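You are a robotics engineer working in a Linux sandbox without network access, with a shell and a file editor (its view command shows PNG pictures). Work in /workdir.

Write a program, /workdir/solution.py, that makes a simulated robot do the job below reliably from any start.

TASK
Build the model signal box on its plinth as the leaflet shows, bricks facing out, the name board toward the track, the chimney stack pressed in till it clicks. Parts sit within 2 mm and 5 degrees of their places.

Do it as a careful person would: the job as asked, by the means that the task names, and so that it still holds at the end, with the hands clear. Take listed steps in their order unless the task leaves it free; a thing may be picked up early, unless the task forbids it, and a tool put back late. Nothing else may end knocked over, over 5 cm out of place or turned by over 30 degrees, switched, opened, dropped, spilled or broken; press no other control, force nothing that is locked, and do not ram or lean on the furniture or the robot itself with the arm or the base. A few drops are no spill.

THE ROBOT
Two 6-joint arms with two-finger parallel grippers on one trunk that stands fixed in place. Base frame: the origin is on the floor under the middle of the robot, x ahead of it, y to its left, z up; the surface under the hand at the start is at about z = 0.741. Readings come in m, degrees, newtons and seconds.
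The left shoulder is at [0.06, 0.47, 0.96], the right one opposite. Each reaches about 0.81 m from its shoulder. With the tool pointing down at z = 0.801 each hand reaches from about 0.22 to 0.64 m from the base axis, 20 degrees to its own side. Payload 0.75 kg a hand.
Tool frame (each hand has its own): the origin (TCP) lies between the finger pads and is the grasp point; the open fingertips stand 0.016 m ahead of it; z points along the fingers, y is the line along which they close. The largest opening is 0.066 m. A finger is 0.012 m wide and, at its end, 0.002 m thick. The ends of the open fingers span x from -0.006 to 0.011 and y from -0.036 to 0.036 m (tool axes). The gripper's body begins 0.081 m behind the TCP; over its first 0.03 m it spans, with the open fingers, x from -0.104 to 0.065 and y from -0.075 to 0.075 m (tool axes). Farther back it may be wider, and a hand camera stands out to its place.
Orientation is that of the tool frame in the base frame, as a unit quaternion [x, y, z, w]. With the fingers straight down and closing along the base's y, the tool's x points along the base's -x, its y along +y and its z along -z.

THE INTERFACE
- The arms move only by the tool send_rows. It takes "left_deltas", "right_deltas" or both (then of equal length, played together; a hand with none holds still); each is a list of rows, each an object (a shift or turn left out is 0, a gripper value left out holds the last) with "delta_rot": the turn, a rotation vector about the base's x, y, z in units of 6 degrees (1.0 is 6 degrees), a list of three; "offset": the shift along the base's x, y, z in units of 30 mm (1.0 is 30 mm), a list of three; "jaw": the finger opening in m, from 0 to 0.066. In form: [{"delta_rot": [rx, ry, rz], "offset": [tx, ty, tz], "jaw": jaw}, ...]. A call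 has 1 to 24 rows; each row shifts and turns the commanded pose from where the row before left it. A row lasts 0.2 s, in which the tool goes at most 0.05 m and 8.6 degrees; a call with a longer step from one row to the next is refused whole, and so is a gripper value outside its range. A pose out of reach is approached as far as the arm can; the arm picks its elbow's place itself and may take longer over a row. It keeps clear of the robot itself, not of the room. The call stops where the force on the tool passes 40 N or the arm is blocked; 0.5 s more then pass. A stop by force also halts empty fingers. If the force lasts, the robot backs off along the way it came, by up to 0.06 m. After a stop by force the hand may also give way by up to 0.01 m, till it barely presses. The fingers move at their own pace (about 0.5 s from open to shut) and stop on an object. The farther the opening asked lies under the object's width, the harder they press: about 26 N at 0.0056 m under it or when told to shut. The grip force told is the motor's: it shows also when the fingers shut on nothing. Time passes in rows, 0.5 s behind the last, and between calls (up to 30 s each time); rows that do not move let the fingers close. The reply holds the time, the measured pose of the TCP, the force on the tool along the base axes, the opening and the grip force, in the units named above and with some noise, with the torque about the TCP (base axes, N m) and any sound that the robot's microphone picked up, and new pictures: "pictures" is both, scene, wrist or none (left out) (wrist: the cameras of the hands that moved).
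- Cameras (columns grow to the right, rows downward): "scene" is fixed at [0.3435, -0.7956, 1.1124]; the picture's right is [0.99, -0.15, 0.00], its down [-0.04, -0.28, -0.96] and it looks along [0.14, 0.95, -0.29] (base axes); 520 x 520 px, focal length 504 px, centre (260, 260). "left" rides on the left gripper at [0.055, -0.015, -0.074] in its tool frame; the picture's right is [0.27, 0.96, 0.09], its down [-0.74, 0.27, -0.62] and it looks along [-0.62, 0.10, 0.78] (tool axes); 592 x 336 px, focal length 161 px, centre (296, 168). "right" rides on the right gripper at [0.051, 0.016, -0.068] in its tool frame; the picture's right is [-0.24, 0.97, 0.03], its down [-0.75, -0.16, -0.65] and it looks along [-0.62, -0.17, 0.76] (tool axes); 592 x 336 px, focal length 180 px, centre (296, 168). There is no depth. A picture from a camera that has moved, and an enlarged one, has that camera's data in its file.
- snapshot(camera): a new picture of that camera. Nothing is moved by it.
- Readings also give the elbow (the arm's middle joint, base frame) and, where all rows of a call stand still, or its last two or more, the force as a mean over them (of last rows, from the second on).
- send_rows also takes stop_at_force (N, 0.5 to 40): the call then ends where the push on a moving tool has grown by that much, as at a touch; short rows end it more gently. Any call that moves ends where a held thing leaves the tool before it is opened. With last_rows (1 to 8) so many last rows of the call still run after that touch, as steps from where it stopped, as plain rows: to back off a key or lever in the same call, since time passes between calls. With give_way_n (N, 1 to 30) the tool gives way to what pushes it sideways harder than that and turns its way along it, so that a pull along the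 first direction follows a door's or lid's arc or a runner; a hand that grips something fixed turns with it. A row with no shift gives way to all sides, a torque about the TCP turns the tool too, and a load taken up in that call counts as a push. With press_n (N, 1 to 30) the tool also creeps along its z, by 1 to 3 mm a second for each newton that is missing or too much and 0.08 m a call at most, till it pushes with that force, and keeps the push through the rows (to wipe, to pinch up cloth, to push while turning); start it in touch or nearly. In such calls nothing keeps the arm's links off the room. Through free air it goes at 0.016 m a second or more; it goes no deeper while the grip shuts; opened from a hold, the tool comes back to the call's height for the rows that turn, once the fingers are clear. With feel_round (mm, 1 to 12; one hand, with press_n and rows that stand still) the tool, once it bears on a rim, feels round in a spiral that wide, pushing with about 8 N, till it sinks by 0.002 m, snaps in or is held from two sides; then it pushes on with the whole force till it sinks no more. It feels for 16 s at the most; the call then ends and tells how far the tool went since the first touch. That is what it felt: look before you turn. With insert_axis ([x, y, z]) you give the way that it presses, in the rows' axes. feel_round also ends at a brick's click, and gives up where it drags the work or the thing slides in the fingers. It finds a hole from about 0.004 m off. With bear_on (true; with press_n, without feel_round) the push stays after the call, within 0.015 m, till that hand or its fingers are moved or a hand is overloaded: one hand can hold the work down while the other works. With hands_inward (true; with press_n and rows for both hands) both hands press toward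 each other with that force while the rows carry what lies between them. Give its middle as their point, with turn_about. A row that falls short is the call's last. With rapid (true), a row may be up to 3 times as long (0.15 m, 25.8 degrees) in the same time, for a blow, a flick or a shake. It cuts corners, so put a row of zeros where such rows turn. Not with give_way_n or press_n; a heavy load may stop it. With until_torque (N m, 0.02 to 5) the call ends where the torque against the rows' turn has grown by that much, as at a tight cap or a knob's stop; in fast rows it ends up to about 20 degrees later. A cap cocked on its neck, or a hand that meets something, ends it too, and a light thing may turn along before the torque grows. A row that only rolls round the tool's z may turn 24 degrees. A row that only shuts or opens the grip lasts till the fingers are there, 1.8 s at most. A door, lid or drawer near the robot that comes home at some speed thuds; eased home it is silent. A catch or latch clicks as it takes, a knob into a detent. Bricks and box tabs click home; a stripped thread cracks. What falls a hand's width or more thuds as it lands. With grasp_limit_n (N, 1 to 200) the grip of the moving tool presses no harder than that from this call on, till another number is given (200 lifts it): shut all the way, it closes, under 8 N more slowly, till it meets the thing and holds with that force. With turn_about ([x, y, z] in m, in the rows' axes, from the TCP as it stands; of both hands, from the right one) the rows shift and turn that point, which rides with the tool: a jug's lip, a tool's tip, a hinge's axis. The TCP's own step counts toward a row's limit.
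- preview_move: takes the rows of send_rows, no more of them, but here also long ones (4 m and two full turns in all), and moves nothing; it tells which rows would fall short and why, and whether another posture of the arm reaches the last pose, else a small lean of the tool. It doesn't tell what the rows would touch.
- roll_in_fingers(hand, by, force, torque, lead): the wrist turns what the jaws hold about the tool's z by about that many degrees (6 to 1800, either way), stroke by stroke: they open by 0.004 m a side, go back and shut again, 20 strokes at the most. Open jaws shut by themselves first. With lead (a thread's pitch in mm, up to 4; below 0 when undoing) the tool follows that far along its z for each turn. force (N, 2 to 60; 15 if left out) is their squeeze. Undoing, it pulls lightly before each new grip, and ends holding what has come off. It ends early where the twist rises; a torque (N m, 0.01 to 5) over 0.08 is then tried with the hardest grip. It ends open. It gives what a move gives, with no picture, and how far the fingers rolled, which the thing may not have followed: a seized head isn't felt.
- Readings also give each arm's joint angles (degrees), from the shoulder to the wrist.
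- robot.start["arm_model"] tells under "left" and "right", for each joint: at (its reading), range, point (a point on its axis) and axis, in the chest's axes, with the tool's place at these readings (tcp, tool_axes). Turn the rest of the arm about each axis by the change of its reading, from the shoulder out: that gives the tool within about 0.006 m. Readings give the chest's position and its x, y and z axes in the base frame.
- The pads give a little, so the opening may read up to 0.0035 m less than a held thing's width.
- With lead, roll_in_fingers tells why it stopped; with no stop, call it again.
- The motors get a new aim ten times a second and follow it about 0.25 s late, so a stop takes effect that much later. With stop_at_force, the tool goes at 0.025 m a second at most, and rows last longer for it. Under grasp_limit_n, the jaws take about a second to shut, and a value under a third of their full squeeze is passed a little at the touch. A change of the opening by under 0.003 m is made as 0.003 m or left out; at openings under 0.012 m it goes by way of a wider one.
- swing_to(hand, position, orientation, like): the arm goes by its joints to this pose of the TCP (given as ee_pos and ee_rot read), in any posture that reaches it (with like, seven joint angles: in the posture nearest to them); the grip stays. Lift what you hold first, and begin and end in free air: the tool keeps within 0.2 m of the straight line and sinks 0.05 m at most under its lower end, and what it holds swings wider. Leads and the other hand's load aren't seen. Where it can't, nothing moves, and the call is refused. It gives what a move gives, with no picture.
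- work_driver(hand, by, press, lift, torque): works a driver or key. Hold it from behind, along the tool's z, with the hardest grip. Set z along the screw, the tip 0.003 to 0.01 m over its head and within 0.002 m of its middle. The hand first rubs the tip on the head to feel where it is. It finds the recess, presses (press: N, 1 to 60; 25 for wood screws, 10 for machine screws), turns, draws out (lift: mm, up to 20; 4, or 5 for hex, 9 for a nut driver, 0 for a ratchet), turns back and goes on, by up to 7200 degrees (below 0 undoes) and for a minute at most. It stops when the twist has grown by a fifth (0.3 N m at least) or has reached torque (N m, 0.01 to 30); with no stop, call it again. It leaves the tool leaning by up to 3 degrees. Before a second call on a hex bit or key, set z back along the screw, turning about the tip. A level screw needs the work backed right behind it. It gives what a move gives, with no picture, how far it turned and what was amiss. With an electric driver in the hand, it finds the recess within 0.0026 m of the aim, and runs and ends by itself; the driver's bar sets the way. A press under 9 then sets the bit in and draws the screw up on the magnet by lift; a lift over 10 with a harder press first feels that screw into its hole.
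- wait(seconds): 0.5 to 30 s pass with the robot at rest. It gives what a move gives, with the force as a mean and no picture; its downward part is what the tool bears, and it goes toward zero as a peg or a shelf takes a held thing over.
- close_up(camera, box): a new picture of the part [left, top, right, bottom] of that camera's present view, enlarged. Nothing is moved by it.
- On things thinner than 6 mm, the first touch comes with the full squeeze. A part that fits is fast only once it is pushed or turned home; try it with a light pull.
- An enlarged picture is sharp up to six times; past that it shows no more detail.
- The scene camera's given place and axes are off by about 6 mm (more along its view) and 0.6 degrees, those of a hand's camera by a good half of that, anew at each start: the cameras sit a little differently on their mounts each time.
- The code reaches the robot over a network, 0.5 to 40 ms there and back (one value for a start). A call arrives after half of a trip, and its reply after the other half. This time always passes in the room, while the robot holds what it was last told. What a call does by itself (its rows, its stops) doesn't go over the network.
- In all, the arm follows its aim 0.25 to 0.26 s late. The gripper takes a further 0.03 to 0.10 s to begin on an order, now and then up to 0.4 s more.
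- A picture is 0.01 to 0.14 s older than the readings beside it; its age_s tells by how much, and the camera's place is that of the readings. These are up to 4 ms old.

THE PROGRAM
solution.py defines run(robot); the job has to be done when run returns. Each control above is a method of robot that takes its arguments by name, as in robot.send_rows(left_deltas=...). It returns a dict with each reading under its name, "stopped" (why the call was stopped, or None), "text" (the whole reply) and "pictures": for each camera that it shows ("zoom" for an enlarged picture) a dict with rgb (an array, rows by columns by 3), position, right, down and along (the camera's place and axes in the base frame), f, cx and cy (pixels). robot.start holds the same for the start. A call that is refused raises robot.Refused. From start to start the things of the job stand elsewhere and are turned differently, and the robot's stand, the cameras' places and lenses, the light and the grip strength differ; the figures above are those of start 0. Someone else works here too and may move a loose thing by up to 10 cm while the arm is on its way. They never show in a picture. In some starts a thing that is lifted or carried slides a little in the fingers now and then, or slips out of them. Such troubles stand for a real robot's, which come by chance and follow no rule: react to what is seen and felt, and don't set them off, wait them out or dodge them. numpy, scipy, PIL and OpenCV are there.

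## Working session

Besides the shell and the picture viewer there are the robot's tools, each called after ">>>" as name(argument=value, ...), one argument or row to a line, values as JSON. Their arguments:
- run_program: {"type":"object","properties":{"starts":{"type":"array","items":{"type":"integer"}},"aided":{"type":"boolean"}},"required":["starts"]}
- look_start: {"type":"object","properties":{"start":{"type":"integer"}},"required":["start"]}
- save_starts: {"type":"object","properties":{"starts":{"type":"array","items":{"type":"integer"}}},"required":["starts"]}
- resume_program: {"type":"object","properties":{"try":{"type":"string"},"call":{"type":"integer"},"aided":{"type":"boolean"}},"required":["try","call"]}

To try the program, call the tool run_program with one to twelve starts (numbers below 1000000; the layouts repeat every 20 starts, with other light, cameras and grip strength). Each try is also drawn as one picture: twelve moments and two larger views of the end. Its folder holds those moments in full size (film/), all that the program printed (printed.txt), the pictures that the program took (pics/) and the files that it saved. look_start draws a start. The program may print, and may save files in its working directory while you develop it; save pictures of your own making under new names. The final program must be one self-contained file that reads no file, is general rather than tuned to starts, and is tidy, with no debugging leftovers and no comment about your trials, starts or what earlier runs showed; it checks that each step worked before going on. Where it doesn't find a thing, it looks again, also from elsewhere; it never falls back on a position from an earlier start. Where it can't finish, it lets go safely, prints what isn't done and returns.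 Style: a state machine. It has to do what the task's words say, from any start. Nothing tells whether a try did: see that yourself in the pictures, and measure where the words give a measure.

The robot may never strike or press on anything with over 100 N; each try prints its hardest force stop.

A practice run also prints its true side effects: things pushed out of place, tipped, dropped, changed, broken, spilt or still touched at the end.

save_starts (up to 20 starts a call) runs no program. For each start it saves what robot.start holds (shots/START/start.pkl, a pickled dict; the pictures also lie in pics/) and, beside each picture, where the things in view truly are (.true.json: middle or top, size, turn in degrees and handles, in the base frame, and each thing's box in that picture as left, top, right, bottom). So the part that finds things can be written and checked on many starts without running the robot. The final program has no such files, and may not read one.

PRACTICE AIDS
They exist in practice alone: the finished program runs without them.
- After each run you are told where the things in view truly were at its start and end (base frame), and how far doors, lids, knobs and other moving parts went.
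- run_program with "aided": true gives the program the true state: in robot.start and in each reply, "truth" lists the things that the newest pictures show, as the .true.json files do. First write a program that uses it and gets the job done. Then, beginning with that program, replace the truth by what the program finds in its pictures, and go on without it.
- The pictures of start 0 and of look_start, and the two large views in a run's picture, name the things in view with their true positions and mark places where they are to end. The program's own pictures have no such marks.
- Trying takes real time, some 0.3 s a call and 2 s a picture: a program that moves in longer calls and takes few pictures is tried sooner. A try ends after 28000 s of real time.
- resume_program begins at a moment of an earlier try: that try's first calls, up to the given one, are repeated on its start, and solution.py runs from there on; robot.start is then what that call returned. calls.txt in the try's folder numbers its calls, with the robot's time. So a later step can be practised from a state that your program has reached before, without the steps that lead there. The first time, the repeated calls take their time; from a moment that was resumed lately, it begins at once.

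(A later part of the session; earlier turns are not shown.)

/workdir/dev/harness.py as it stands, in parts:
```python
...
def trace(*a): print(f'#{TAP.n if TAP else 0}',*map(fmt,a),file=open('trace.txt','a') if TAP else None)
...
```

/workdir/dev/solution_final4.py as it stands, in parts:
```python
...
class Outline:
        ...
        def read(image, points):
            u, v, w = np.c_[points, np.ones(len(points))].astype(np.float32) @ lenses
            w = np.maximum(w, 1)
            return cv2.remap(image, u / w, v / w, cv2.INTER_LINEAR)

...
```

```bash
cd /workdir && cat dev/pp.py; ls runs/046_start111 runs/046_start111/pics | head -120 | tr '\n' ' '; cat src/40_arm.py
```

```text
# usage: pp.py run from to cols height [step] -> /tmp/a.png  (pictures of a clean run)
import sys,glob,cv2,os,numpy as np
run,a,b,c,h=sys.argv[1],*map(int,sys.argv[2:6]);st=int(sys.argv[6]) if len(sys.argv)>6 else 1
fs=sorted(((int(os.path.basename(f).split('_')[0]),f) for f in glob.glob(f'/workdir/runs/{run}/pics/*_zoom.png')));calls=[int(l.split()[0]) for l in open(f'/workdir/runs/{run}/calls.txt') if 'close_up' in l];print(len(fs),len(calls));fs=[(n,f) for n,(_,f) in zip(calls[::-1],fs[::-1])][::-1];fs=[x for x in fs if a<=x[0]<=b][::st];ims=[]
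for n,f in fs:
    im=cv2.imread(f);w=int(h*1.4);s=min(h/im.shape[0],w/im.shape[1]);im=cv2.resize(im,None,fx=s,fy=s,interpolation=cv2.INTER_AREA)
    im=np.pad(im,((0,h-im.shape[0]),(0,w-im.shape[1]),(0,0)));cv2.putText(im,str(n),(3,14),0,0.5,(0,255,255),2);ims.append(im)
ims+=[ims[0]*0]*(-len(ims)%c)
cv2.imwrite('/tmp/a.png',np.vstack([np.hstack(ims[i:i+c]) for i in range(0,len(ims),c)]));print(len(fs))
runs/046_start111: calls.txt film film.png pics printed.txt solution.py  runs/046_start111/pics: 000_left.json 000_left.png 000_right.json 000_right.png 000_scene.json 000_scene.png 006_zoom.json 006_zoom.png 011_zoom.json 011_zoom.png 015_zoom.json 015_zoom.png 016_zoom.json 016_zoom.png 019_zoom.json 019_zoom.png 020_zoom.json 020_zoom.png 023_zoom.json 023_zoom.png 024_zoom.json 024_zoom.png 027_zoom.json 027_zoom.png 028_zoom.json 028_zoom.png 031_zoom.json 031_zoom.png 032_zoom.json 032_zoom.png 035_zoom.json 035_zoom.png 036_zoom.json 036_zoom.png 038_zoom.json 038_zoom.png 039_zoom.json 039_zoom.png 044_zoom.json 044_zoom.png 045_zoom.json 045_zoom.png 049_zoom.json 049_zoom.png 050_zoom.json 050_zoom.png 053_zoom.json 053_zoom.png 054_zoom.json 054_zoom.png 057_zoom.json 057_zoom.png 058_zoom.json 058_zoom.png 061_zoom.json 061_zoom.png 062_zoom.json 062_zoom.png 066_zoom.json 066_zoom.png 067_zoom.json 067_zoom.png 070_zoom.json 070_zoom.png 071_zoom.json 071_zoom.png 073_zoom.json 073_zoom.png 074_zoom.json 074_zoom.png 078_zoom.json 078_zoom.png 079_zoom.json 079_zoom.png 085_zoom.json 085_zoom.png 089_zoom.json 089_zoom.png 090_zoom.json 090_zoom.png 093_zoom.json 093_zoom.png 094_zoom.json 094_zoom.png 096_zoom.json 096_zoom.png 097_zoom.json 097_zoom.png 1000_zoom.json 1000_zoom.png 1001_zoom.json 1001_zoom.png 1002_zoom.json 1002_zoom.png 1005_zoom.json 1005_zoom.png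 1008_zoom.json 1008_zoom.png 100_zoom.json 100_zoom.png 1012_zoom.json 1012_zoom.png 1015_zoom.json 1015_zoom.png 101_zoom.json 101_zoom.png 1024_zoom.json 1024_zoom.png 1025_zoom.json 1025_zoom.png 1026_zoom.json 

# ---------------------------------------------------------------------------------------------
# The gripper, in the tool's axes, with the origin between the ends of the fingers
# ---------------------------------------------------------------------------------------------

WIDE_OPEN = 66.0


def finger_shape(side):
    def slab(outline, thickest):
        return Solid([(x, side * y, z) for x, z in outline
                      for y in (-0.102 * z, min(1.75 - 0.437 * z, thickest))], 'finger')

    ring = np.arange(16) * np.pi / 8
    return Shape([slab([(-4.95, 0), (4.95, 0), (15.55, -53), (-24.1, -53)], 25),
                  slab([(-24.1, -53), (15, -53), (15, -72), (-31, -72)], 24.5),
                  slab(zip(12.1 + 12.2 * np.cos(ring), -67.1 + 12.2 * np.sin(ring)), 24),
                  slab([(-23, -72), (17, -72), (17, -90), (-23, -90)], 27)], spacing=4)


FINGERS = {side: finger_shape(side) for side in (1, -1)}
CAMERA_OUTLINE = ((27, -100), (53, -82), (67, -96), (53, -110))
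BRACKET_OUTLINE = ((-42, -155), (-42, -138), (-108, -110), (-126, -140), (-85, -160))
HAND = Shape([box((-23, 22), 77, (-121, -90), 'finger'), box((-42, 18), 25, (-230, -112), 'finger'),
              Solid([(x, y, z) for x, z in CAMERA_OUTLINE for y in (-28, 28)], 'finger'),
              Solid([(x, y, z) for x, z in BRACKET_OUTLINE for y in (-22, 22)], 'finger')], spacing=9)
FINGER_POINTS = np.array([(x, y, z) for z in (0, -2, -5, -8, -12, -16, -21, -27, -34, -42, -53, -65, -78)
                          for x in np.linspace(-5 + 0.36 * z, 5 - (0.2 if z > -55 else 0.3) * z, 4)
                          for y in (-0.1 * z, min(1.75 - 0.44 * z, 26))])
HAND_POINTS = np.concatenate([HAND.points[:260], *HAND.lumps])


def finger_points(opening):
    """Points on both fingers; for an array of openings, one set for each."""
    one = FINGER_POINTS + np.multiply.outer(opening, Y / 2)[..., None, :]
    return np.concatenate([one, one * (1, -1, 1)], -2)


def fingers_at(tool, opening):
    return [Body(shape, tool @ shift(Y * side * opening / 2)) for side, shape in FINGERS.items()]


# ---------------------------------------------------------------------------------------------
# The arms
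# ---------------------------------------------------------------------------------------------

UPPER_ARM, FOREARM, WRIST_TO_TCP, CRANK = 305.85, 300.0, 199.7, np.radians(11.23)
TCP_TO_TIPS = shift((3.5, 0, 16))
TOOL_AXES = np.array([[0, 0, 1], [0, 1, 0], [-1, 0, 0.0]])
DOWN = pose(np.diag([-1.0, 1, -1]))
BEAM = Body(Shape([box((0, 180), (y, y + 118), (773, 833), 'finger') for y in range(-590, 590, 118)], 100), STILL)
JOINT_LOW, JOINT_HIGH = np.radians([[-120, -60, 26, -110, 10, -170], [120, 67, 165, 110, 121, 170]])
OVERRUN = np.radians([30, 2, 3, 40, 3, 3])                 # by how much the joints may pass those working ranges
SAG = np.radians([0, 0.17, 0.08, 0.8, 0.2, 0])             # of each joint, for a newton metre of load
PLAY = np.radians([0.15, 0.85, 0.3, 0.2, 0.15, 0.2])       # by how much friction holds a joint back
SMALLEST_STEP = np.radians([0.03, 0.04, 0.06, 0.08, 0.08, 0.15])


class Trouble(Exception):
    """A step did not come out as it should have."""


def spin(axis, angles):
    """Rotation matrices about a coordinate axis."""
    R = np.zeros(np.shape(angles) + (3, 3))
    a, b = (axis + 1) % 3, (axis + 2) % 3
    R[..., axis, axis] = 1
    R[..., a, a] = R[..., b, b] = np.cos(angles)
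    R[..., b, a], R[..., a, b] = np.sin(angles), -np.sin(angles)
    return R


def camera_pose(picture):
    axes = np.array([picture['right'], picture['down'], picture['along']]).T
    return pose(Rotation.from_matrix(axes).as_matrix(), np.array(picture['position']) * 1000)


class Arm:
    """One arm. `errors` tells how its readings are off: for each joint an offset, a sag under the
    arm's weight and two terms that go round with it; last, a shift and turn of the fingers.
    `bias` is what pictures add to that for the place where the hand now is."""

    ERROR_SPREADS = np.array([[0.05] * 6, [0, 0.005, 0.005, 0.015, 0.015, 0], [0.004] * 6, [0.004] * 6,
                              [0.7, 0.5, 1.2, 0.004, 0.004, 0.004]])

    def __init__(self, robot, name):
        self.robot, self.name = robot, name
        self.side = 1 if name == 'left' else -1
        self.shoulder = np.array([60.0, 470 * self.side, 960])
        self.errors, self.bias = np.zeros_like(self.ERROR_SPREADS), STILL
        self.clicks = 0    # how many more parts it has heard snap in than pop out
        self._take(robot.start)
        self.command = self.holding
        picture = robot.start['pictures'][name]
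        self.mount = inv(self.reading @ TCP_TO_TIPS) @ camera_pose(picture)
        self.f, self.size = picture['f'], np.array(picture['rgb'].shape[1::-1])
        self.gaze = unit((0, -0.28 * self.size[1], self.f))
        self.home = np.radians([-10 * self.side, -28, 95, 0, 80, 0])

    # Kinematics; all of it takes arrays of postures or poses as well.

    def _links(self, q):
        waist = spin(2, q[..., 0])
        elbow = self.shoulder + (waist @ spin(1, q[..., 1] + CRANK))[..., 2] * UPPER_ARM
        forearm = waist @ spin(1, q[..., 1] + q[..., 2] - np.pi / 2) @ spin(0, q[..., 3])
        hand = forearm @ spin(1, q[..., 4]) @ spin(0, q[..., 5]) @ TOOL_AXES
        return waist, elbow, forearm, elbow + forearm[..., 0] * FOREARM, hand

    def forward(self, q):
        *_, wrist, hand = self._links(q)
        T = np.zeros(q.shape[:-1] + (4, 4))
        T[..., :3, :3], T[..., :3, 3], T[..., 3, 3] = hand, wrist + hand[..., 2] * WRIST_TO_TCP, 1
        return T

    def inverse(self, T):
        x, y, z = np.moveaxis(T[..., :3, 3] - T[..., :3, 2] * WRIST_TO_TCP - self.shoulder, -1, 0)
        far = np.clip(np.sqrt(x * x + y * y + z * z), 10, UPPER_ARM + FOREARM - 0.1)
        waist = np.arctan2(y, x)
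        raised = np.arccos((UPPER_ARM ** 2 + far ** 2 - FOREARM ** 2) / (2 * UPPER_ARM * far))
        upper = np.arctan2(np.hypot(x, y), z) - raised
        bend = np.arccos((far ** 2 - UPPER_ARM ** 2 - FOREARM ** 2) / (2 * UPPER_ARM * FOREARM))
        M = spin(1, np.pi / 2 - upper - bend) @ spin(2, -waist) @ T[..., :3, :3] @ TOOL_AXES.T
        return np.stack([waist, upper - CRANK, bend + CRANK, np.arctan2(M[..., 1, 0], -M[..., 2, 0]),
                         np.arccos(np.clip(M[..., 0, 0], -1, 1)), np.arctan2(M[..., 0, 1], M[..., 0, 2])], -1)

    def loads(self, q):
        """Roughly the torques that the arm's weight puts on its joints, in newton metres."""
        waist, elbow, forearm, wrist, hand = self._links(q)
        weights = ((self.shoulder / 3 + elbow / 1.5, 7.8), (0.35 * elbow + 0.65 * wrist, 6.9),
                   (wrist + 95 * hand[..., 2], 7.4))
        hinges = ((self.shoulder, waist[..., 1], 0), (elbow, waist[..., 1], 1), (wrist, forearm[..., 0], 2),
                  (wrist, forearm[..., 1], 2))
        torques = np.zeros(q.shape)
        for joint, (point, axis, first) in enumerate(hinges, 1):
            lever = sum((centre - point) * newtons for centre, newtons in weights[first:]) / 1000
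            torques[..., joint] = lever[..., 0] * axis[..., 1] - lever[..., 1] * axis[..., 0]
        return torques

    def _misreading(self, q):
        offset, sag, sine, cosine, _ = self.errors
        return offset + sag * self.loads(q) + sine * np.sin(q) + cosine * np.cos(q)

    def tool_at(self, q):
        return self.bias @ self.forward(q + self._misreading(q)) @ TCP_TO_TIPS @ untwist(self.errors[-1])

    def camera_at(self, q):
        return self.tool_at(q) @ self.mount

    def posture(self, tool):
        """The joint readings at which the fingers truly are at this pose."""
        true = self.inverse(inv(self.bias) @ tool @ inv(TCP_TO_TIPS @ untwist(self.errors[-1])))
        return true - self._misreading(true - self._misreading(true))

    def leeway(self, tool):
        """By how many degrees the joints stay inside their working ranges at this pose."""
        q = self.posture(tool)
        return np.degrees(np.minimum(q - JOINT_LOW, JOINT_HIGH - q).min(-1))

    @property
    def tool(self):
        return self.tool_at(self.q)

    def beads(self, q):
        """The centres and radii of balls that cover the arm."""
        _, elbow, _, wrist, _ = self._links(q)
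        links = np.r_[np.linspace(self.shoulder, elbow, 8), np.linspace(elbow, wrist, 8)]
        hand = apply(self.tool_at(q), np.r_[HAND_POINTS[::3], finger_points(self.opening)[::5]])
        return np.r_[links, hand], np.repeat([55, 12], [len(links), len(hand)])

    def clearance(self, other, postures):
        """How near the arm comes to the other one in these postures."""
        theirs, their_radii = other.beads(other.q)
        return min((cdist(own, theirs) - radii[:, None] - their_radii).min()
                   for own, radii in map(self.beads, postures))

    def sight_pose(self, target, orientation, distance):
        """The pose with that orientation from which the camera sees the target clear of the fingers."""
        tool = orientation.copy()
        tool[..., :3, 3] = target - tool[..., :3, :3] @ apply(self.mount, distance * self.gaze)
        return tool

    # Motion

    def _take(self, reply):
        self.reply = reply  # dev
        heard = str(reply.get('heard'))
        self.clicks += ('snap' in heard or 'click' in heard) - ('pop' in heard)
        self.reading = pose(Rotation.from_quat(reply[self.name + '_ee_rot']).as_matrix(),
                            np.array(reply[self.name + '_ee_pos']) * 1000)
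        self.q = self.inverse(self.reading)
        self.opening = reply[self.name + '_grip_width'] * 1000
        self.lift = reply[self.name + '_ft_force'][2]  # dev

    def _send(self, rows, **options):
        reply = self.robot.send_rows(**{self.name + '_deltas': rows}, **options)
        self._take(reply)
        if reply['stopped']:
            self.command = self.reading
            raise Trouble(f"the {self.name} arm stopped: {reply['stopped']}")
        if 'out of reach' in reply['text']:
            self.command = self.holding
            raise Trouble(f'the {self.name} arm fell short')

    @property
    def holding(self):
        """The command that holds the arm where it is."""
        return self.forward(self.q - SAG * self.loads(self.q))

    @property
    def aim(self):
        """The posture that the motors are told to take."""
        return self.inverse(self.command)

    def drive(self, postures):
        """Gives the motors these postures as their aims, one for each row."""
        for first in range(0, len(postures), 24):
            poses = [self.command, *self.forward(np.array(postures[first:first + 24]))]
            self._send([{'offset': ((B[:3, 3] - A[:3, 3]) / 30).tolist(),
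                         'delta_rot': (np.degrees(rotvec(B[:3, :3] @ A[:3, :3].T)) / 6).tolist()}
                        for A, B in zip(poses, poses[1:])])
            self.command = poses[-1]

    def ramp(self, start, end, pace=30.0):
        """Postures from one to another, with the tool going about `pace` from each to the next."""
        fine = self.forward(np.linspace(start, end, 21))
        rows = max(max(apart(a, b) / pace, angle(a, b) / (pace / 4)) for a, b in zip(fine, fine[1:])) * 20
        return list(np.linspace(start, end, int(rows) + 2)[1:])

    def _reaching(self, tool):
        """The posture for a pose; if that is too far off, the tool leans outward till its tips get there."""
        axis = unit(np.cross(tool[:3, 2], tool[:3, 3] - self.shoulder))
        postures = self.posture([about(tool[:3, 3], turn(axis, lean)) for lean in np.arange(0, 40, 0.5)] @ tool)
        return postures[np.argmax(postures[:, 2] > JOINT_LOW[2] - OVERRUN[2])]

    def along(self, tools, q):
        """The postures that lead on from one through these poses, as nearly as the joints' ranges allow."""
        postures = np.unwrap([q, *map(self._reaching, tools)], axis=0)[1:]
        return list(np.clip(postures, JOINT_LOW - OVERRUN, JOINT_HIGH + OVERRUN))

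    def move(self, postures, pace=30.0, rest=1, learn=0.0):
        """Moves through these postures and rests at the last. The aims lead the joints by their sag and
        friction; in free air, a share of the error that is left is learnt for the next move."""
        q, aims = self.q, [self.aim]
        for goal in postures:
            lead = PLAY * np.clip((goal - q) / SMALLEST_STEP, -1, 1)
            first, last = (posture + lead - SAG * self.loads(posture) for posture in (q, goal))
            aims += self.ramp(aims[-1], first) + self.ramp(first, last, pace)
            q = goal
        self.drive(aims[1:] + aims[-1:] * rest)
        if np.abs(q - self.q).max() > 0.2:
            self.command = self.holding
            raise Trouble(f'the {self.name} arm did not get where it was sent')
        self.command = self.forward(aims[-1] - learn * np.clip(q - self.q, -0.03, 0.03))

    def follow(self, tools, pace, **options):
        self.move(self.along(tools, self.q), pace, **options)

    def bear_down(self, hardest):
        """Pushes straight down on what the fingers touch, harder in steps up to that many newtons or till
        it clicks, and eases off again. Each joint's aim gets ahead by as much as the joint gives way."""
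        start, levers = self.aim, (self.tool[2, 3] - self.tool_at(self.q + 1e-3 * np.eye(6))[:, 2, 3])
        clicks = self.clicks
        for newtons in range(4, hardest + 1, 4):
            if self.clicks == clicks:
                self.drive([start + SAG * levers * min(n, newtons) for n in range(newtons - 3, newtons + 3)])
                trace('press', newtons, self.tool[:3, 3], np.array(self.reply[self.name + '_ft_force']), self.clicks)
        self.drive(self.ramp(self.aim, start, 3))

    def grip(self, opening, force=200):
        self._send([{'jaw': float(np.clip(opening, 0, WIDE_OPEN)) / 1000}], grasp_limit_n=force)
```

```bash
cd /workdir && cat src/60_plan.py
```

```text
# ---------------------------------------------------------------------------------------------
# Planning how to move a part
# ---------------------------------------------------------------------------------------------

@functools.cache
def resting_turns(name):
    """The orientations in which a part rests on a level top, the upright one first."""
    shape = full_size(name)
    planes, centre = ConvexHull(shape.corners).equations, shape.points.mean(0)
    turns = [STILL]
    for side in PARTS[name].rests:
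        near = planes[planes[:, :3] @ unit(side) > 0.85]
        under = near[np.argmax((near[:, :3] @ centre + near[:, 3]) / (near[:, :3] @ unit(side)))]
        turns.append(pose(Rotation.align_vectors(-Z, under[:3] + 1e-6 * Y)[0].as_matrix()))
    return turns


def entry_pose(part, scale, corner, height=0.0):
    """A part's pose, in its seat's axes, with one corner of its foot dipped to that height above
    the seat's rim, a little inside the seat's own corner."""
    sides, slopes = np.array([*corner, 0]), np.radians(part.tilt) * corner
    tilt = rot([-slopes[1], slopes[0], 0])
    tilt = rot(Z * (np.radians(part.skew * corner[0] * corner[1]) - np.arctan2(tilt[1, 0], tilt[0, 0]))) @ tilt
    offset = Z * (part.depth * scale + height) + X * part.slant * max(height - 4, 0) - sides * (*part.inset, 0)
    return shift(offset) @ about(sides * (*part.foot, 0) * scale, tilt)


def held_aloft(site, shape, grasp):
    """The poses that a part can be given high over the board, held in that grasp."""
    poses = OUTLOOKS @ inv(grasp)
    poses[:, :3, 3] = site.board.middle + Z * 150 - poses[:, :3, :3] @ shape.middle
    return poses


@dataclasses.dataclass
class Plan:
    """How a hand takes a part."""

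    cost: float
    arm: Arm
    width: float
    pick: np.ndarray     # the tool's pose as it takes the part
    opening: float       # of the fingers as they come round the part
    pinched: np.ndarray  # the point of the part that they are to close round


@dataclasses.dataclass
class Way:
    """How a held part goes into its seat."""

    cost: float
    fold: np.ndarray     # which of its like turns it takes there
    corner: tuple        # the corner that goes in first
    shortfall: float     # how far above its seat it is let go


@dataclasses.dataclass
class Stopover:
    """Where a held part is put down, to be taken anew."""

    cost: float
    T: np.ndarray


@dataclasses.dataclass
class Meeting:
    """Where a held part is handed over, and how the other hand takes it."""

    cost: float
    T: np.ndarray
    taker: Plan


def cheapest(options):
    return min((option for option in options if option and option.cost < np.inf),
               key=lambda option: option.cost, default=None)


class Planner:
    """Finds the arms and grasps with which a part gets from where it lies into its seat."""

    GAPS = ((12, 0.0), (7, 0.4), (4, 1.5), (2.5, 3.5))   # room beside each open finger, and what it costs
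    SQUARE = ((0, 0),)                                   # cant and skew of the fingers against the part
    ASKEW = sorted(itertools.product((0, 6, -6, 12, -12, 20, -20, 30, -30), (0, 8, -8, 16, -16, 25, -25, 35, -35)),
                   key=lambda slants: np.abs(slants).sum())
    DETOUR = 3.0                                         # what any change of grasp costs
    FAIR = 6.0                                           # under this cost, no detour is looked for

    def __init__(self, site, arms, name, misses=()):
        self.site, self.arms, self.name, self.part = site, list(arms), name, PARTS[name]
        self.misses = misses    # poses of the tool at which it has failed to take the part
        self.shape = site.shapes[name]
        self.relief = site.relief(but=name)
        self.grasps, self.widths, self.costs = (np.array(c) for c in zip(*self._grasps()))

    def _grasps(self):
        scale = self.site.scale
        for kind, (axis, width, places) in enumerate(self.part.grips):
            inner = finger_points(width * scale + 2.4)
            for (rank, place), bite, sign, degrees in itertools.product(
                    enumerate(places), (6, 4, 2), (1, -1), np.arange(0, 360, 7.5)):
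                along = rot(axis * np.radians(degrees)) @ (X if axis[2] else -Z)
                grasp = pose(np.array([np.cross(sign * axis, along), sign * axis, along]).T,
                             np.multiply(place, scale) + bite * along)
                room = np.maximum((self.shape.high - self.shape.low) / 2 - 1.5, 4.2)
                within = (np.abs(grasp[:3, 3] - self.shape.middle) < room)[axis == 0].all()
                if within and self.shape.distance(apply(grasp, inner)).min() > 0:
                    yield grasp, width * scale, 0.1 * rank + 0.15 * (6 - bite) + 1.5 * (kind and self.part.folds == 1)

    @staticmethod
    def strain(arm, tools, slack=0):
        """What it costs the arm to work at these poses; infinite where it can't."""
        lean = np.degrees(np.arccos(np.clip(-tools[..., 2, 2], -1, 1)))
        cost = np.full(lean.shape, np.inf)
        near = lean < 78 + 6 * slack
        leeway = np.minimum(arm.leeway(tools[near]), arm.leeway(shift(Z * 50) @ tools[near]) + 4) + 2.5 * slack
        cost[near] = np.where(leeway > 0, (lean[near] / 40) ** 2 + 3 * np.exp(-leeway.clip(0) / 10), np.inf)
        return cost

    def crowding(self, tools, openings, slack=0):
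        """What it costs to come down to these poses; infinite where the gripper would hit something."""
        hand, fingers = apply(tools, HAND_POINTS), apply(tools, finger_points(openings))
        cost = np.zeros(len(tools))
        for points, margin, height, price in ((hand, 8 - 4 * slack, 6 - 3 * slack, np.inf), (hand, 16, 20, 1),
                                              (fingers, 1 - slack, -2 * slack, np.inf), (fingers, 3, 0, 1.5),
                                              (fingers, 8, 0, 0.5)):
            cost[self.relief.headroom(points, margin).min(-1) < height] += price
        return cost

    def touch(self, point):
        """The best arm and pose for putting the shut fingers on a point."""
        tools = shift(point) @ OUTLOOKS
        crowding = self.crowding(tools, np.zeros(len(tools))) + 2 * np.abs(tools[:, 2, 0])
        costs = np.array([self.strain(arm, tools) + crowding for arm in self.arms])
        arm, k = np.unravel_index(costs.argmin(), costs.shape)
        return self.arms[arm], tools[k]

    def _settled(self, T, tools, widths, openings, slack):
        """Raises the tool's poses clear of the ground, and tells what that costs; infinite where the open
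        fingers would hit the part or the closing ones miss it."""
        def distances(points):
            local = apply(inv(T) @ tools, points)
            return self.shape.distance(local.reshape(-1, 3)).reshape(local.shape[:2])

        fingers = finger_points(openings)
        tips = apply(tools, fingers[:, np.tile(FINGER_POINTS[:, 2] > -15, 2)])
        rise = np.clip(0.3 - self.relief.headroom(tips, 1).min(1), 0, 4 + 30 * np.abs(tools[:, 2, 1]))
        tools[:, 2, 3] += rise
        costs = np.where(distances(fingers).min(1) > 1.8 - 1.3 * slack, rise / 3, np.inf)
        for side, (back, price) in itertools.product((1, -1), ((1.5, np.inf), (3, 0.5))):
            pad = np.array(list(itertools.product((-3, 0, 3), (-side, -2.5 * side), -back - np.arange(0, 12, 2))))
            costs[distances(pad + np.multiply.outer(widths, side * Y / 2)[:, None]).min(1) > 0] += price
        return costs

    def _catching(self, tools, widths, openings):
        """What it costs that the closing fingers would, or might, meet something else before the part."""
        first, *later = (self.relief.headroom(apply(tools, finger_points(opening)), 0).min(1)
                         for opening in np.linspace(openings, widths + 1, 3))
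        return 6 * (np.minimum(*later) < -4) + 3 * (np.minimum(*later) < np.minimum(first - 2, 3))

    def _mistrust(self, tools):
        """What it costs to try again much like in the grasps that have failed."""
        likeness = 0
        for miss in self.misses:
            _, closing, along = np.abs(np.sum(tools[:, :3, :3] * miss[:3, :3], 1)).T > 0.97
            likeness += closing * (1 + along) * (np.linalg.norm(tools[:, :3, 3] - miss[:3, 3], axis=1) < 9)
        return likeness ** 2 / 3

    def picking(self, arm, T, before, slants=SQUARE, slack=0):
        """Adds to the costs of the grasps that of taking or leaving the part at a pose. Also gives,
        for each grasp, the tool's pose there and the opening of the fingers."""
        square = T @ self.grasps
        costs, tools, openings = np.full(len(square), np.inf), square.copy(), np.zeros(len(square))
        for cant, skew in slants:
            base = before + abs(cant) / 4 + abs(skew) / 7 + 3 * np.abs(square[:, 2, 1])
            k = np.flatnonzero((base < costs) & (np.abs(square[:, 2, 1]) < 0.6 + 0.2 * slack))
            slanted = square @ turn(X, cant)
            slanted[:, :3, :3] = spin(2, np.radians(skew)) @ slanted[:, :3, :3]
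            base[k] += self.strain(arm, slanted[k], slack)
            for gap, price in self.GAPS:
                k = k[base[k] + price < costs[k]]
                if len(k):
                    opening, chosen = np.minimum(self.widths[k] + 2 * gap + abs(skew) / 3, WIDE_OPEN), slanted[k]
                    total = base[k] + price + self._settled(T, chosen, self.widths[k], opening, slack)
                    total += self.crowding(chosen, opening, slack) + self._catching(chosen, self.widths[k], opening)
                    wins = total < costs[k]
                    costs[k[wins]], tools[k[wins]], openings[k[wins]] = total[wins], chosen[wins], opening[wins]
        return costs, tools, openings

    def _seating(self, arm, grasps, widths, slack=0):
        """For each fold and first corner, the costs and shortfalls of going in with these grasps."""
        seat, part = self.site.seat(self.name), self.part
        shortfalls = np.linspace(0, part.early, 4)
        for fold in part.like_turns:
            home = seat @ fold @ grasps
            strain = self.strain(arm, home, slack)
            k = np.flatnonzero(np.isfinite(strain))
            ends, openings = np.zeros((len(shortfalls), len(grasps))), widths[k] + part.release
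            for end, short in zip(ends, shortfalls):
                end[k] = self.crowding(shift(Z * short) @ home[k], openings, slack) + short / part.early
            for corner in part.corners:
                tools = seat @ entry_pose(part, self.site.scale, corner) @ fold @ grasps[k]
                costs = strain / 2 + ends.min(0)
                costs[k] += (self.strain(arm, tools, slack) + self.crowding(tools, widths[k], slack)) / 2
                yield costs, fold, corner, shortfalls[ends.argmin(0)]

    def seatings(self):
        """For each arm, what it costs to seat the part with each grasp."""
        return {arm: self.costs + np.min([costs for costs, *_ in self._seating(arm, self.grasps, self.widths)], 0)
                for arm in self.arms}

    def free_poses(self):
        """Poses in which the part could be left on the bare board. A wall would not stay upright there."""
        dice, board = np.random.default_rng(0), self.site.board
        lying = [rest @ fold for rest in resting_turns(self.name)[1:] for fold in self.part.like_turns]
        poses = dice.choice(lying + [STILL] * 3 * (self.name not in WALLS), 12000) @ shift(-self.shape.middle)
        poses[:, :3] = spin(2, dice.uniform(0, 2 * np.pi, len(poses))) @ poses[:, :3]
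        poses[:, :2, 3] += dice.uniform(board.shape.low[:2] + 24, board.shape.high[:2] - 18, (len(poses), 2))
        poses[:, 2, 3] -= apply(poses, self.shape.corners)[..., 2].min(1)
        shadows = apply(board.T, apply(poses, np.r_[self.shape.corners, self.shape.points[:60]]) * (1, 1, 0))
        return board.T @ poses[self.relief.headroom(shadows, 8).min(1) > -1][:360]

    def prospects(self):
        """What it costs to get the part seated: from each arm's grasps, and from each of the free poses. The way
        may lead through stopovers and, where these are of no use, a hand-over."""
        leaving = {arm: np.array([self.picking(arm, T, 0 * self.costs)[0] for T in self.free_poses])
                   for arm in self.arms}
        ahead = self.seatings
        for rounds in range(6):
            resting = self.DETOUR + np.min([(leaving[arm] + ahead[arm]).min(1) for arm in self.arms], 0)
            ahead = {arm: np.minimum(ahead[arm], self.costs + (leaving[arm].T + resting).min(1)) for arm in self.arms}
            for arm in self.arms if rounds == 2 else ():
                stranded = leaving[arm][(resting == np.inf) & (leaving[arm].min(1) < self.FAIR)] + self.costs
                for k in set(stranded.argmin(1)):
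                    if meeting := self._meeting(arm, self.grasps[k], self.widths[k], ahead):
                        ahead[arm][k] = self.costs[k] + meeting.cost
        return ahead, resting

    def _picks(self, T, ahead, slants, slack):
        """The ways to take the part at a pose, the best first, given what each grasp costs from there on."""
        plans = []
        for arm in self.arms:
            costs, tools, openings = self.picking(arm, T, ahead[arm], slants, slack)
            costs += self._mistrust(tools)
            plans += [Plan(costs[k], arm, self.widths[k], tools[k], openings[k], self.grasps[k, :3, 3])
                      for k in np.flatnonzero(costs < np.inf)]
        return sorted(plans, key=lambda plan: plan.cost)

    def plan(self, T, slack=0):
        """The best way to take the part at a pose. Where there is none, it makes do with less room."""
        plans = self._picks(T, self.seatings, self.SQUARE, slack)
        if not plans or plans[0].cost > self.FAIR:
            plans = self._picks(T, self.prospects[0], self.ASKEW, slack)
        if not plans or plans[0].cost > 2 * self.FAIR:
            for plan in self._picks(T, dict.fromkeys(self.arms, self.costs), self.ASKEW, slack)[:120:4]:
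                if meeting := self.meeting(plan.arm, inv(T) @ plan.pick, plan.width):
                    plans.append(dataclasses.replace(plan, cost=plan.cost + meeting.cost))
        return cheapest(plans) if plans or slack else self.plan(T, 1)

    def pinch(self, T, direction):
        """The best way to close the fingers on the part, as nearly as can be along that direction."""
        aslant = 1 - np.abs((T @ self.grasps)[:, :3, 1] @ unit(direction))
        return cheapest(self._picks(T, dict.fromkeys(self.arms, self.costs + 20 * aslant), self.SQUARE, 0))

    # What can be done with the part once an arm has it in a grasp of some width

    def ways(self, arm, grasp, width):
        """The ways in which it can be seated, the best first."""
        for slack in (0, 1):
            ways = [Way(costs[0] + 2 * slack, fold, corner, shortfalls[0])
                    for costs, fold, corner, shortfalls in self._seating(arm, grasp[None], np.array([width]), slack)]
            if best := cheapest(ways):
                return sorted((way for way in ways if way.cost < best.cost + 1 and way.fold is best.fold),
                              key=lambda way: way.cost)
        return []

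    def stopover(self, arm, grasp, width):
        """The best place to leave it. At worst it is let go, however it hangs, as it touches the board."""
        anyhow = np.array([turn(Z, 20 * k) @ DOWN @ inv(grasp) for k in range(len(self.free_poses))])
        anyhow[:, :3, 3] += apply(self.free_poses - anyhow, self.shape.middle[None])[:, 0]
        anyhow[:, 2, 3] += self.site.T[2, 3] - apply(anyhow, self.shape.corners)[..., 2].min(1)
        poses = np.r_[self.free_poses, anyhow]
        tools, ahead = poses @ grasp, np.r_[np.minimum(self.prospects[1], 100), np.full(len(anyhow), 200)]
        openings = np.full(len(tools), width + Part.release)
        costs = np.min([self.strain(arm, tools, slack) + self.crowding(tools, openings, slack) + 3 * slack
                        for slack in (0, 1)], 0)
        return cheapest(map(Stopover, costs + ahead, poses))

    def meeting(self, arm, grasp, width):
        return self._meeting(arm, grasp, width, self.prospects[0])

    def _meeting(self, arm, grasp, width, prospects):
        taker, = set(self.arms) - {arm}
        ahead, openings = prospects[taker], np.minimum(self.widths + 22, WIDE_OPEN)
        k = np.flatnonzero((ahead < np.inf) & (self.grasps[:, :3, 2] @ grasp[:3, 2] < 0.3))
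        for points, gap in ((finger_points(self.widths), 6), (finger_points(openings), 6),
                            (np.tile(HAND_POINTS, (len(openings), 1, 1)), 20)):
            for body in (Body(HAND, grasp), *fingers_at(grasp, width), *fingers_at(grasp, width + 12)):
                spread = apply(self.grasps[k], points[k])
                k = k[body.distance(spread.reshape(-1, 3)).reshape(spread.shape[:2]).min(1) > gap]
        poses = held_aloft(self.site, self.shape, grasp)
        giving, meetings = self.strain(arm, poses @ grasp) + 2 * self.DETOUR, []
        for cost, T in zip(giving[giving < np.inf], poses[giving < np.inf]) if len(k) else ():
            costs = cost + ahead[k] + self.strain(taker, T @ self.grasps[k])
            best = k[costs.argmin()]
            taking = Plan(0, taker, self.widths[best], T @ self.grasps[best], openings[best], self.grasps[best, :3, 3])
            meetings.append(Meeting(costs.min(), T, taking))
        return cheapest(meetings)
```

```bash
cd /workdir && grep -n -E "=====|lower|light|closed|grip vs plan|measure|TROUBLE|carry" runs/044_start91/printed.txt | head -50 | cut -c1-220; python dev/pp.py 046_start107 1130 1260 6 150; grep -c . runs/046_start107/calls.txt
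```

```text
14:CENTRE: the right arm stopped: stopped in row 1 (right hand): the held thing left the tool; the commanded pose is now the measured one
542 542
34
1325
```

View /tmp/a.png

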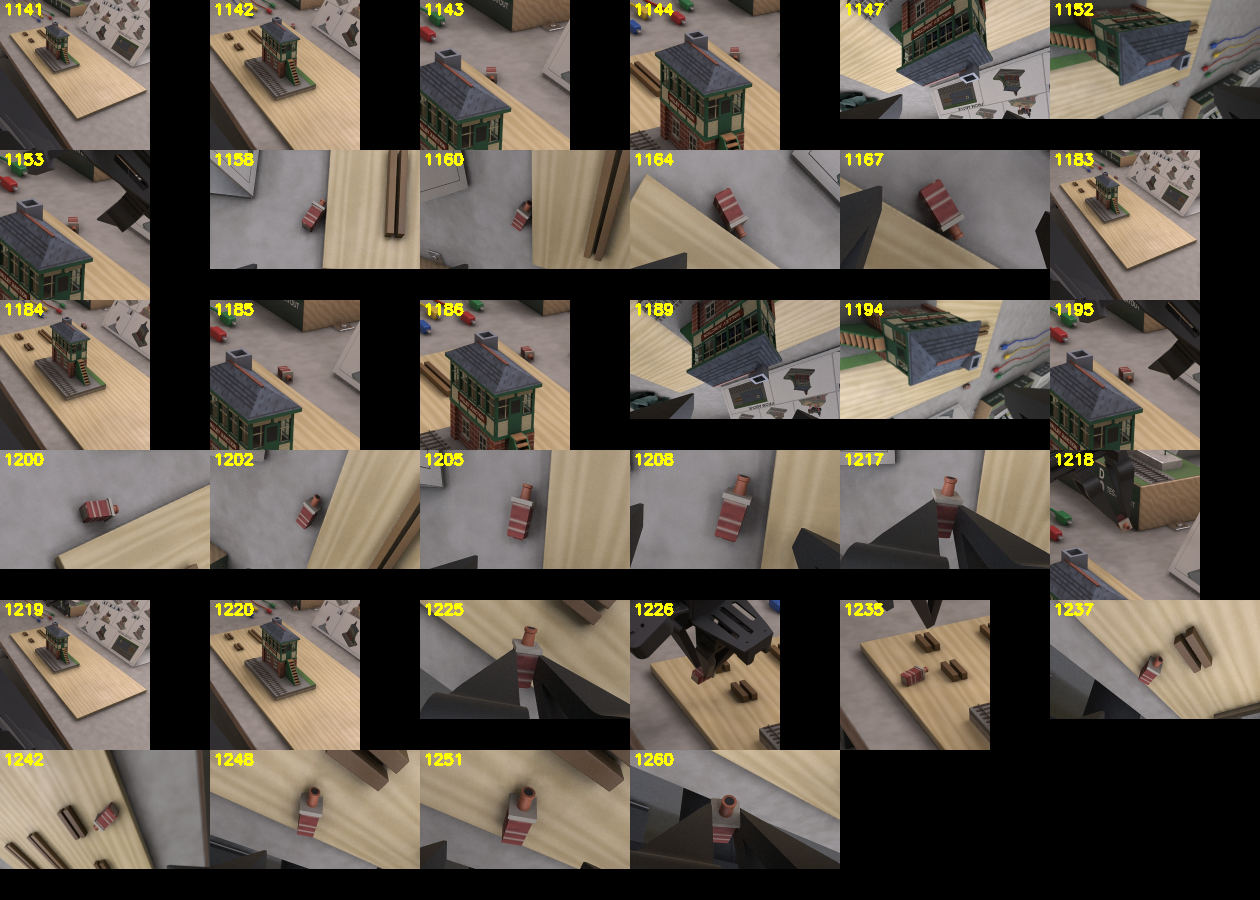

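```bash
cd /workdir && ls runs/044_start91 | head -20; f=$(ls runs/044_start91/*.txt runs/044_start91/*.log 2>/dev/null); echo $f
```

```text
calls.txt
film
film.png
k0214_INSPECT.pkl
k0241_CARRY.pkl
k0252_RECOVER.pkl
k0257_CARRY.pkl
k0269_RECOVER.pkl
k0274_CARRY.pkl
k0298_CARRY.pkl
k0319_CARRY.pkl
k0382_INSPECT.pkl
k0411_CARRY.pkl
k0464_INSPECT.pkl
k0491_CARRY.pkl
k0544_INSPECT.pkl
k0573_CARRY.pkl
k0650_INSPECT.pkl
k0673_CARRY.pkl
k0718_INSPECT.pkl
runs/044_start91/calls.txt runs/044_start91/printed.txt runs/044_start91/trace.txt
```

```bash
cd /workdir && grep -n -E "=====|lower|light|closed|grip vs plan|measure|TROUBLE|carry" runs/044_start91/trace.txt | head -44 | cut -c1-200; echo; echo LANDING ERRORS; python - <<'E'
import re,glob,numpy as np
rows=[]
for f in sorted(glob.glob('/workdir/runs/04[0-4]_start*/trace.txt')+glob.glob('/workdir/runs/03[5-9]_start*/trace.txt')):
    L=open(f).read().split('\n');name=None;last=None
    for l in L:
        if '=====' in l: name=l.split('=====')[1][:60]
        if ' lower ' in l or l.startswith('lower'): last=l
        if re.search(r'(^| )light ',l) and last:
            v=re.findall(r'-?\d+\.?\d*',last.split('lower')[1])
            e=np.array(v[1:4],float);rows.append((np.linalg.norm(e),f.split('/')[-2],name,e))
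rows.sort(key=lambda r:-r[0]);print(len(rows),np.percentile([r[0] for r in rows],[50,90,97,99]))
for r in rows[:16]: print('%.1f'%r[0],*r[1:])
E
```

```text
67:#221 ===== flue wall right 3.97 lean 22.82 cant 2.89 [8.51 -0.00 35.44]
70:#229 lower 28 [0.28 1.32 1.80 0.18 0.09 0.19] 3.80
72:#232 lower 16 [-1.23 -0.77 -2.35 -0.49 0.41 0.22] 3.70
73:#233 lower 6 [0.50 1.32 4.03 0.15 -0.22 -0.01] -0.50
74:#234 lower 0 [-1.20 -3.11 -8.54 -0.43 0.10 -0.43] 1.00
75:#235 light 5.40 5.90
76:#237 closed 4.10 3.32
77:#241 measure 0.49 [0.41 0.56] 0.35 [-1.01 1.82 -1.32 5.36 0.07 0.97]
78:#241 grip vs plan [5.37 -0.62 -4.32 0.08 0.34 -0.83] askew 0.83 32.70
82:#243 carry Way 1.02
90:#252 measure 0.39 [0.27 0.36 0.51] -0.02 [-2.39 0.55 0.75 -1.88 0.07 0.13]
91:#252 TROUBLE it is not clear how the flue wall lies in the fingers
93:#257 measure 0.44 [0.33 0.50] 0.01 [1.23 0.70 -0.34 3.95 -2.01 -0.28]
97:#259 carry Way 1.02
105:#269 measure 0.40 [0.26 0.41 0.52] -0.02 [-2.38 1.68 0.36 2.75 -0.58 -1.21]
106:#269 TROUBLE it is not clear how the flue wall lies in the fingers
108:#274 measure 0.45 [0.49 0.41] 0.06 [1.04 2.80 0.86 2.11 1.29 9.18]
112:#276 carry Meeting 20.59
114:#282 measure 0.72 [0.69 0.73] 0.52 [-0.57 1.54 0.11 5.23 3.00 0.04]
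119:#292 closed 45.60 46.55
120:#298 measure 0.82 [0.91 0.75] 0.38 [4.44 -0.30 0.63 0.02 0.44 0.00]
124:#300 carry Meeting 9.21
126:#303 measure 0.85 [0.98 0.76] 0.17 [-0.09 -0.07 0.57 -0.13 0.00 -0.11]
131:#312 closed 2.40 3.32
132:#319 measure 0.91 [0.95 0.84] 0.41 [0.77 0.78 0.27 -0.14 -0.27 0.09]
136:#321 carry Way 0.17
144:#330 measure 0.85 [0.88 0.80 0.86] 0.31 [-0.04 -0.20 0.24 0.21 0.02 0.27]
158:#343 measure 0.78 [0.77 0.79 0.75] 0.33 [0.01 0.20 0.25 0.00 0.27 1.01]
163:#348 measure 0.88 [0.83 0.89 0.88] 0.40 [-0.06 -0.28 0.22 0.11 -0.21 0.27]
174:#358 measure 0.81 [0.77 0.79 0.82] 0.26 [0.34 -0.08 0.14 0.37 0.10 0.49]
197:#391 ===== two-window wall left 2.47 lean 22.61 cant 2.09 [-8.51 0.00 30.56]
200:#399 lower 28 [0.86 -2.07 2.96 -0.68 0.15 -0.12] 3.80
202:#402 lower 16 [1.25 -0.20 1.73 -0.34 0.00 0.00] 4.10
203:#403 lower 6 [1.04 0.33 0.29 0.24 -0.08 0.12] 3.40
204:#404 lower 0 [0.78 0.33 -0.43 0.25 -0.08 0.13] 3.80
205:#405 light 3.10 5.50
206:#407 closed 2.40 3.32
207:#411 measure 0.86 [0.90 0.82] 0.32 [-0.73 1.32 -0.05 0.42 0.34 -0.32]
208:#411 grip vs plan [1.75 -0.08 -3.60 0.34 -0.32 0.00] askew 0.34 32.90
212:#413 carry Way 1.74
220:#420 measure 0.81 [0.92 0.72 0.79] 0.57 [0.36 1.16 -0.09 -0.18 0.03 0.15]
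229:#428 measure 0.81 [0.86 0.88 0.70] 0.59 [0.14 -0.28 -0.12 -0.31 -0.27 -0.02]
234:#433 measure 0.80 [0.88 0.73 0.81] 0.56 [-0.27 0.46 -0.09 0.43 0.18 -0.25]
244:#442 measure 0.80 [0.95 0.77 0.70] 0.58 [0.50 -0.35 -0.04 0.13 -0.07 0.21]

LANDING ERRORS
235 [1.15091268 2.29848048 3.36629923 6.02199875]
22.6 036_start47  chimney left 14.93 lean 31.33 cant 10.43 [0.00 0.88 17.69] [ 6.95 -3.21 21.29]
9.2 044_start91  flue wall right 3.97 lean 22.82 cant 2.89 [8.51 -0.00 35.44 [-1.2  -3.11 -8.54]
6.3 035_start79  chimney right 9.56 lean 17.36 cant 0.02 [-0.00 -3.86 16.81] [3.24 1.67 5.17]
5.4 044_start94  chimney left 15.61 lean 41.08 cant -0.07 [-0.00 -1.59 17.76 [ 2.96 -1.06  4.43]
5.3 044_start90  flue wall left 3.93 lean 22.68 cant 2.52 [-2.30 0.00 28.68] [ 1.98 -0.95  4.84]
5.2 044_start91  roof right 0.73 lean 7.48 cant 0.07 [-0.78 -0.00 1.86] [-5.06 -0.75  0.79]
4.1 035_start87  chimney left 15.37 lean 34.62 cant -5.06 [0.01 5.05 15.88] [ 1.6  -1.67  3.4 ]
3.4 035_start71  flue wall right 3.91 lean 22.84 cant 2.35 [8.50 0.00 35.39] [0.21 1.17 3.15]
3.3 036_start47  stove right 3.50 lean 37.77 cant 0.45 [-0.00 1.41 16.46] [1.72 2.02 2.03]
3.3 044_start91  floor right 1.38 lean 0.07 cant -0.05 [-0.00 0.00 1.81] [-1.74 -1.45 -2.43]
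3.2 036_start74  flue wall left 3.73 lean 22.63 cant 3.43 [-2.30 0.00 35.35] [ 0.87 -0.04 -3.05]
3.0 035_start79  cabin right 1.06 lean 7.47 cant 0.02 [-0.78 -0.00 33.96] [1.34 0.88 2.57]
2.8 036_start74  two-window wall left 1.88 lean 22.56 cant -0.18 [-8.49 0.00 [-0.97  0.04 -2.6 ]
2.7 044_start93  floor left 3.70 lean 22.55 cant -0.00 [0.77 0.00 5.77] [-0.6   0.48 -2.64]
2.7 035_start87  floor right 1.83 lean 15.05 cant -0.00 [-15.78 0.00 4.00] [-1.65 -1.55 -1.39]
2.7 035_start79  two-window wall left 0.63 lean 7.43 cant -0.13 [0.78 0.00 2 [-0.82 -0.16 -2.52]
```

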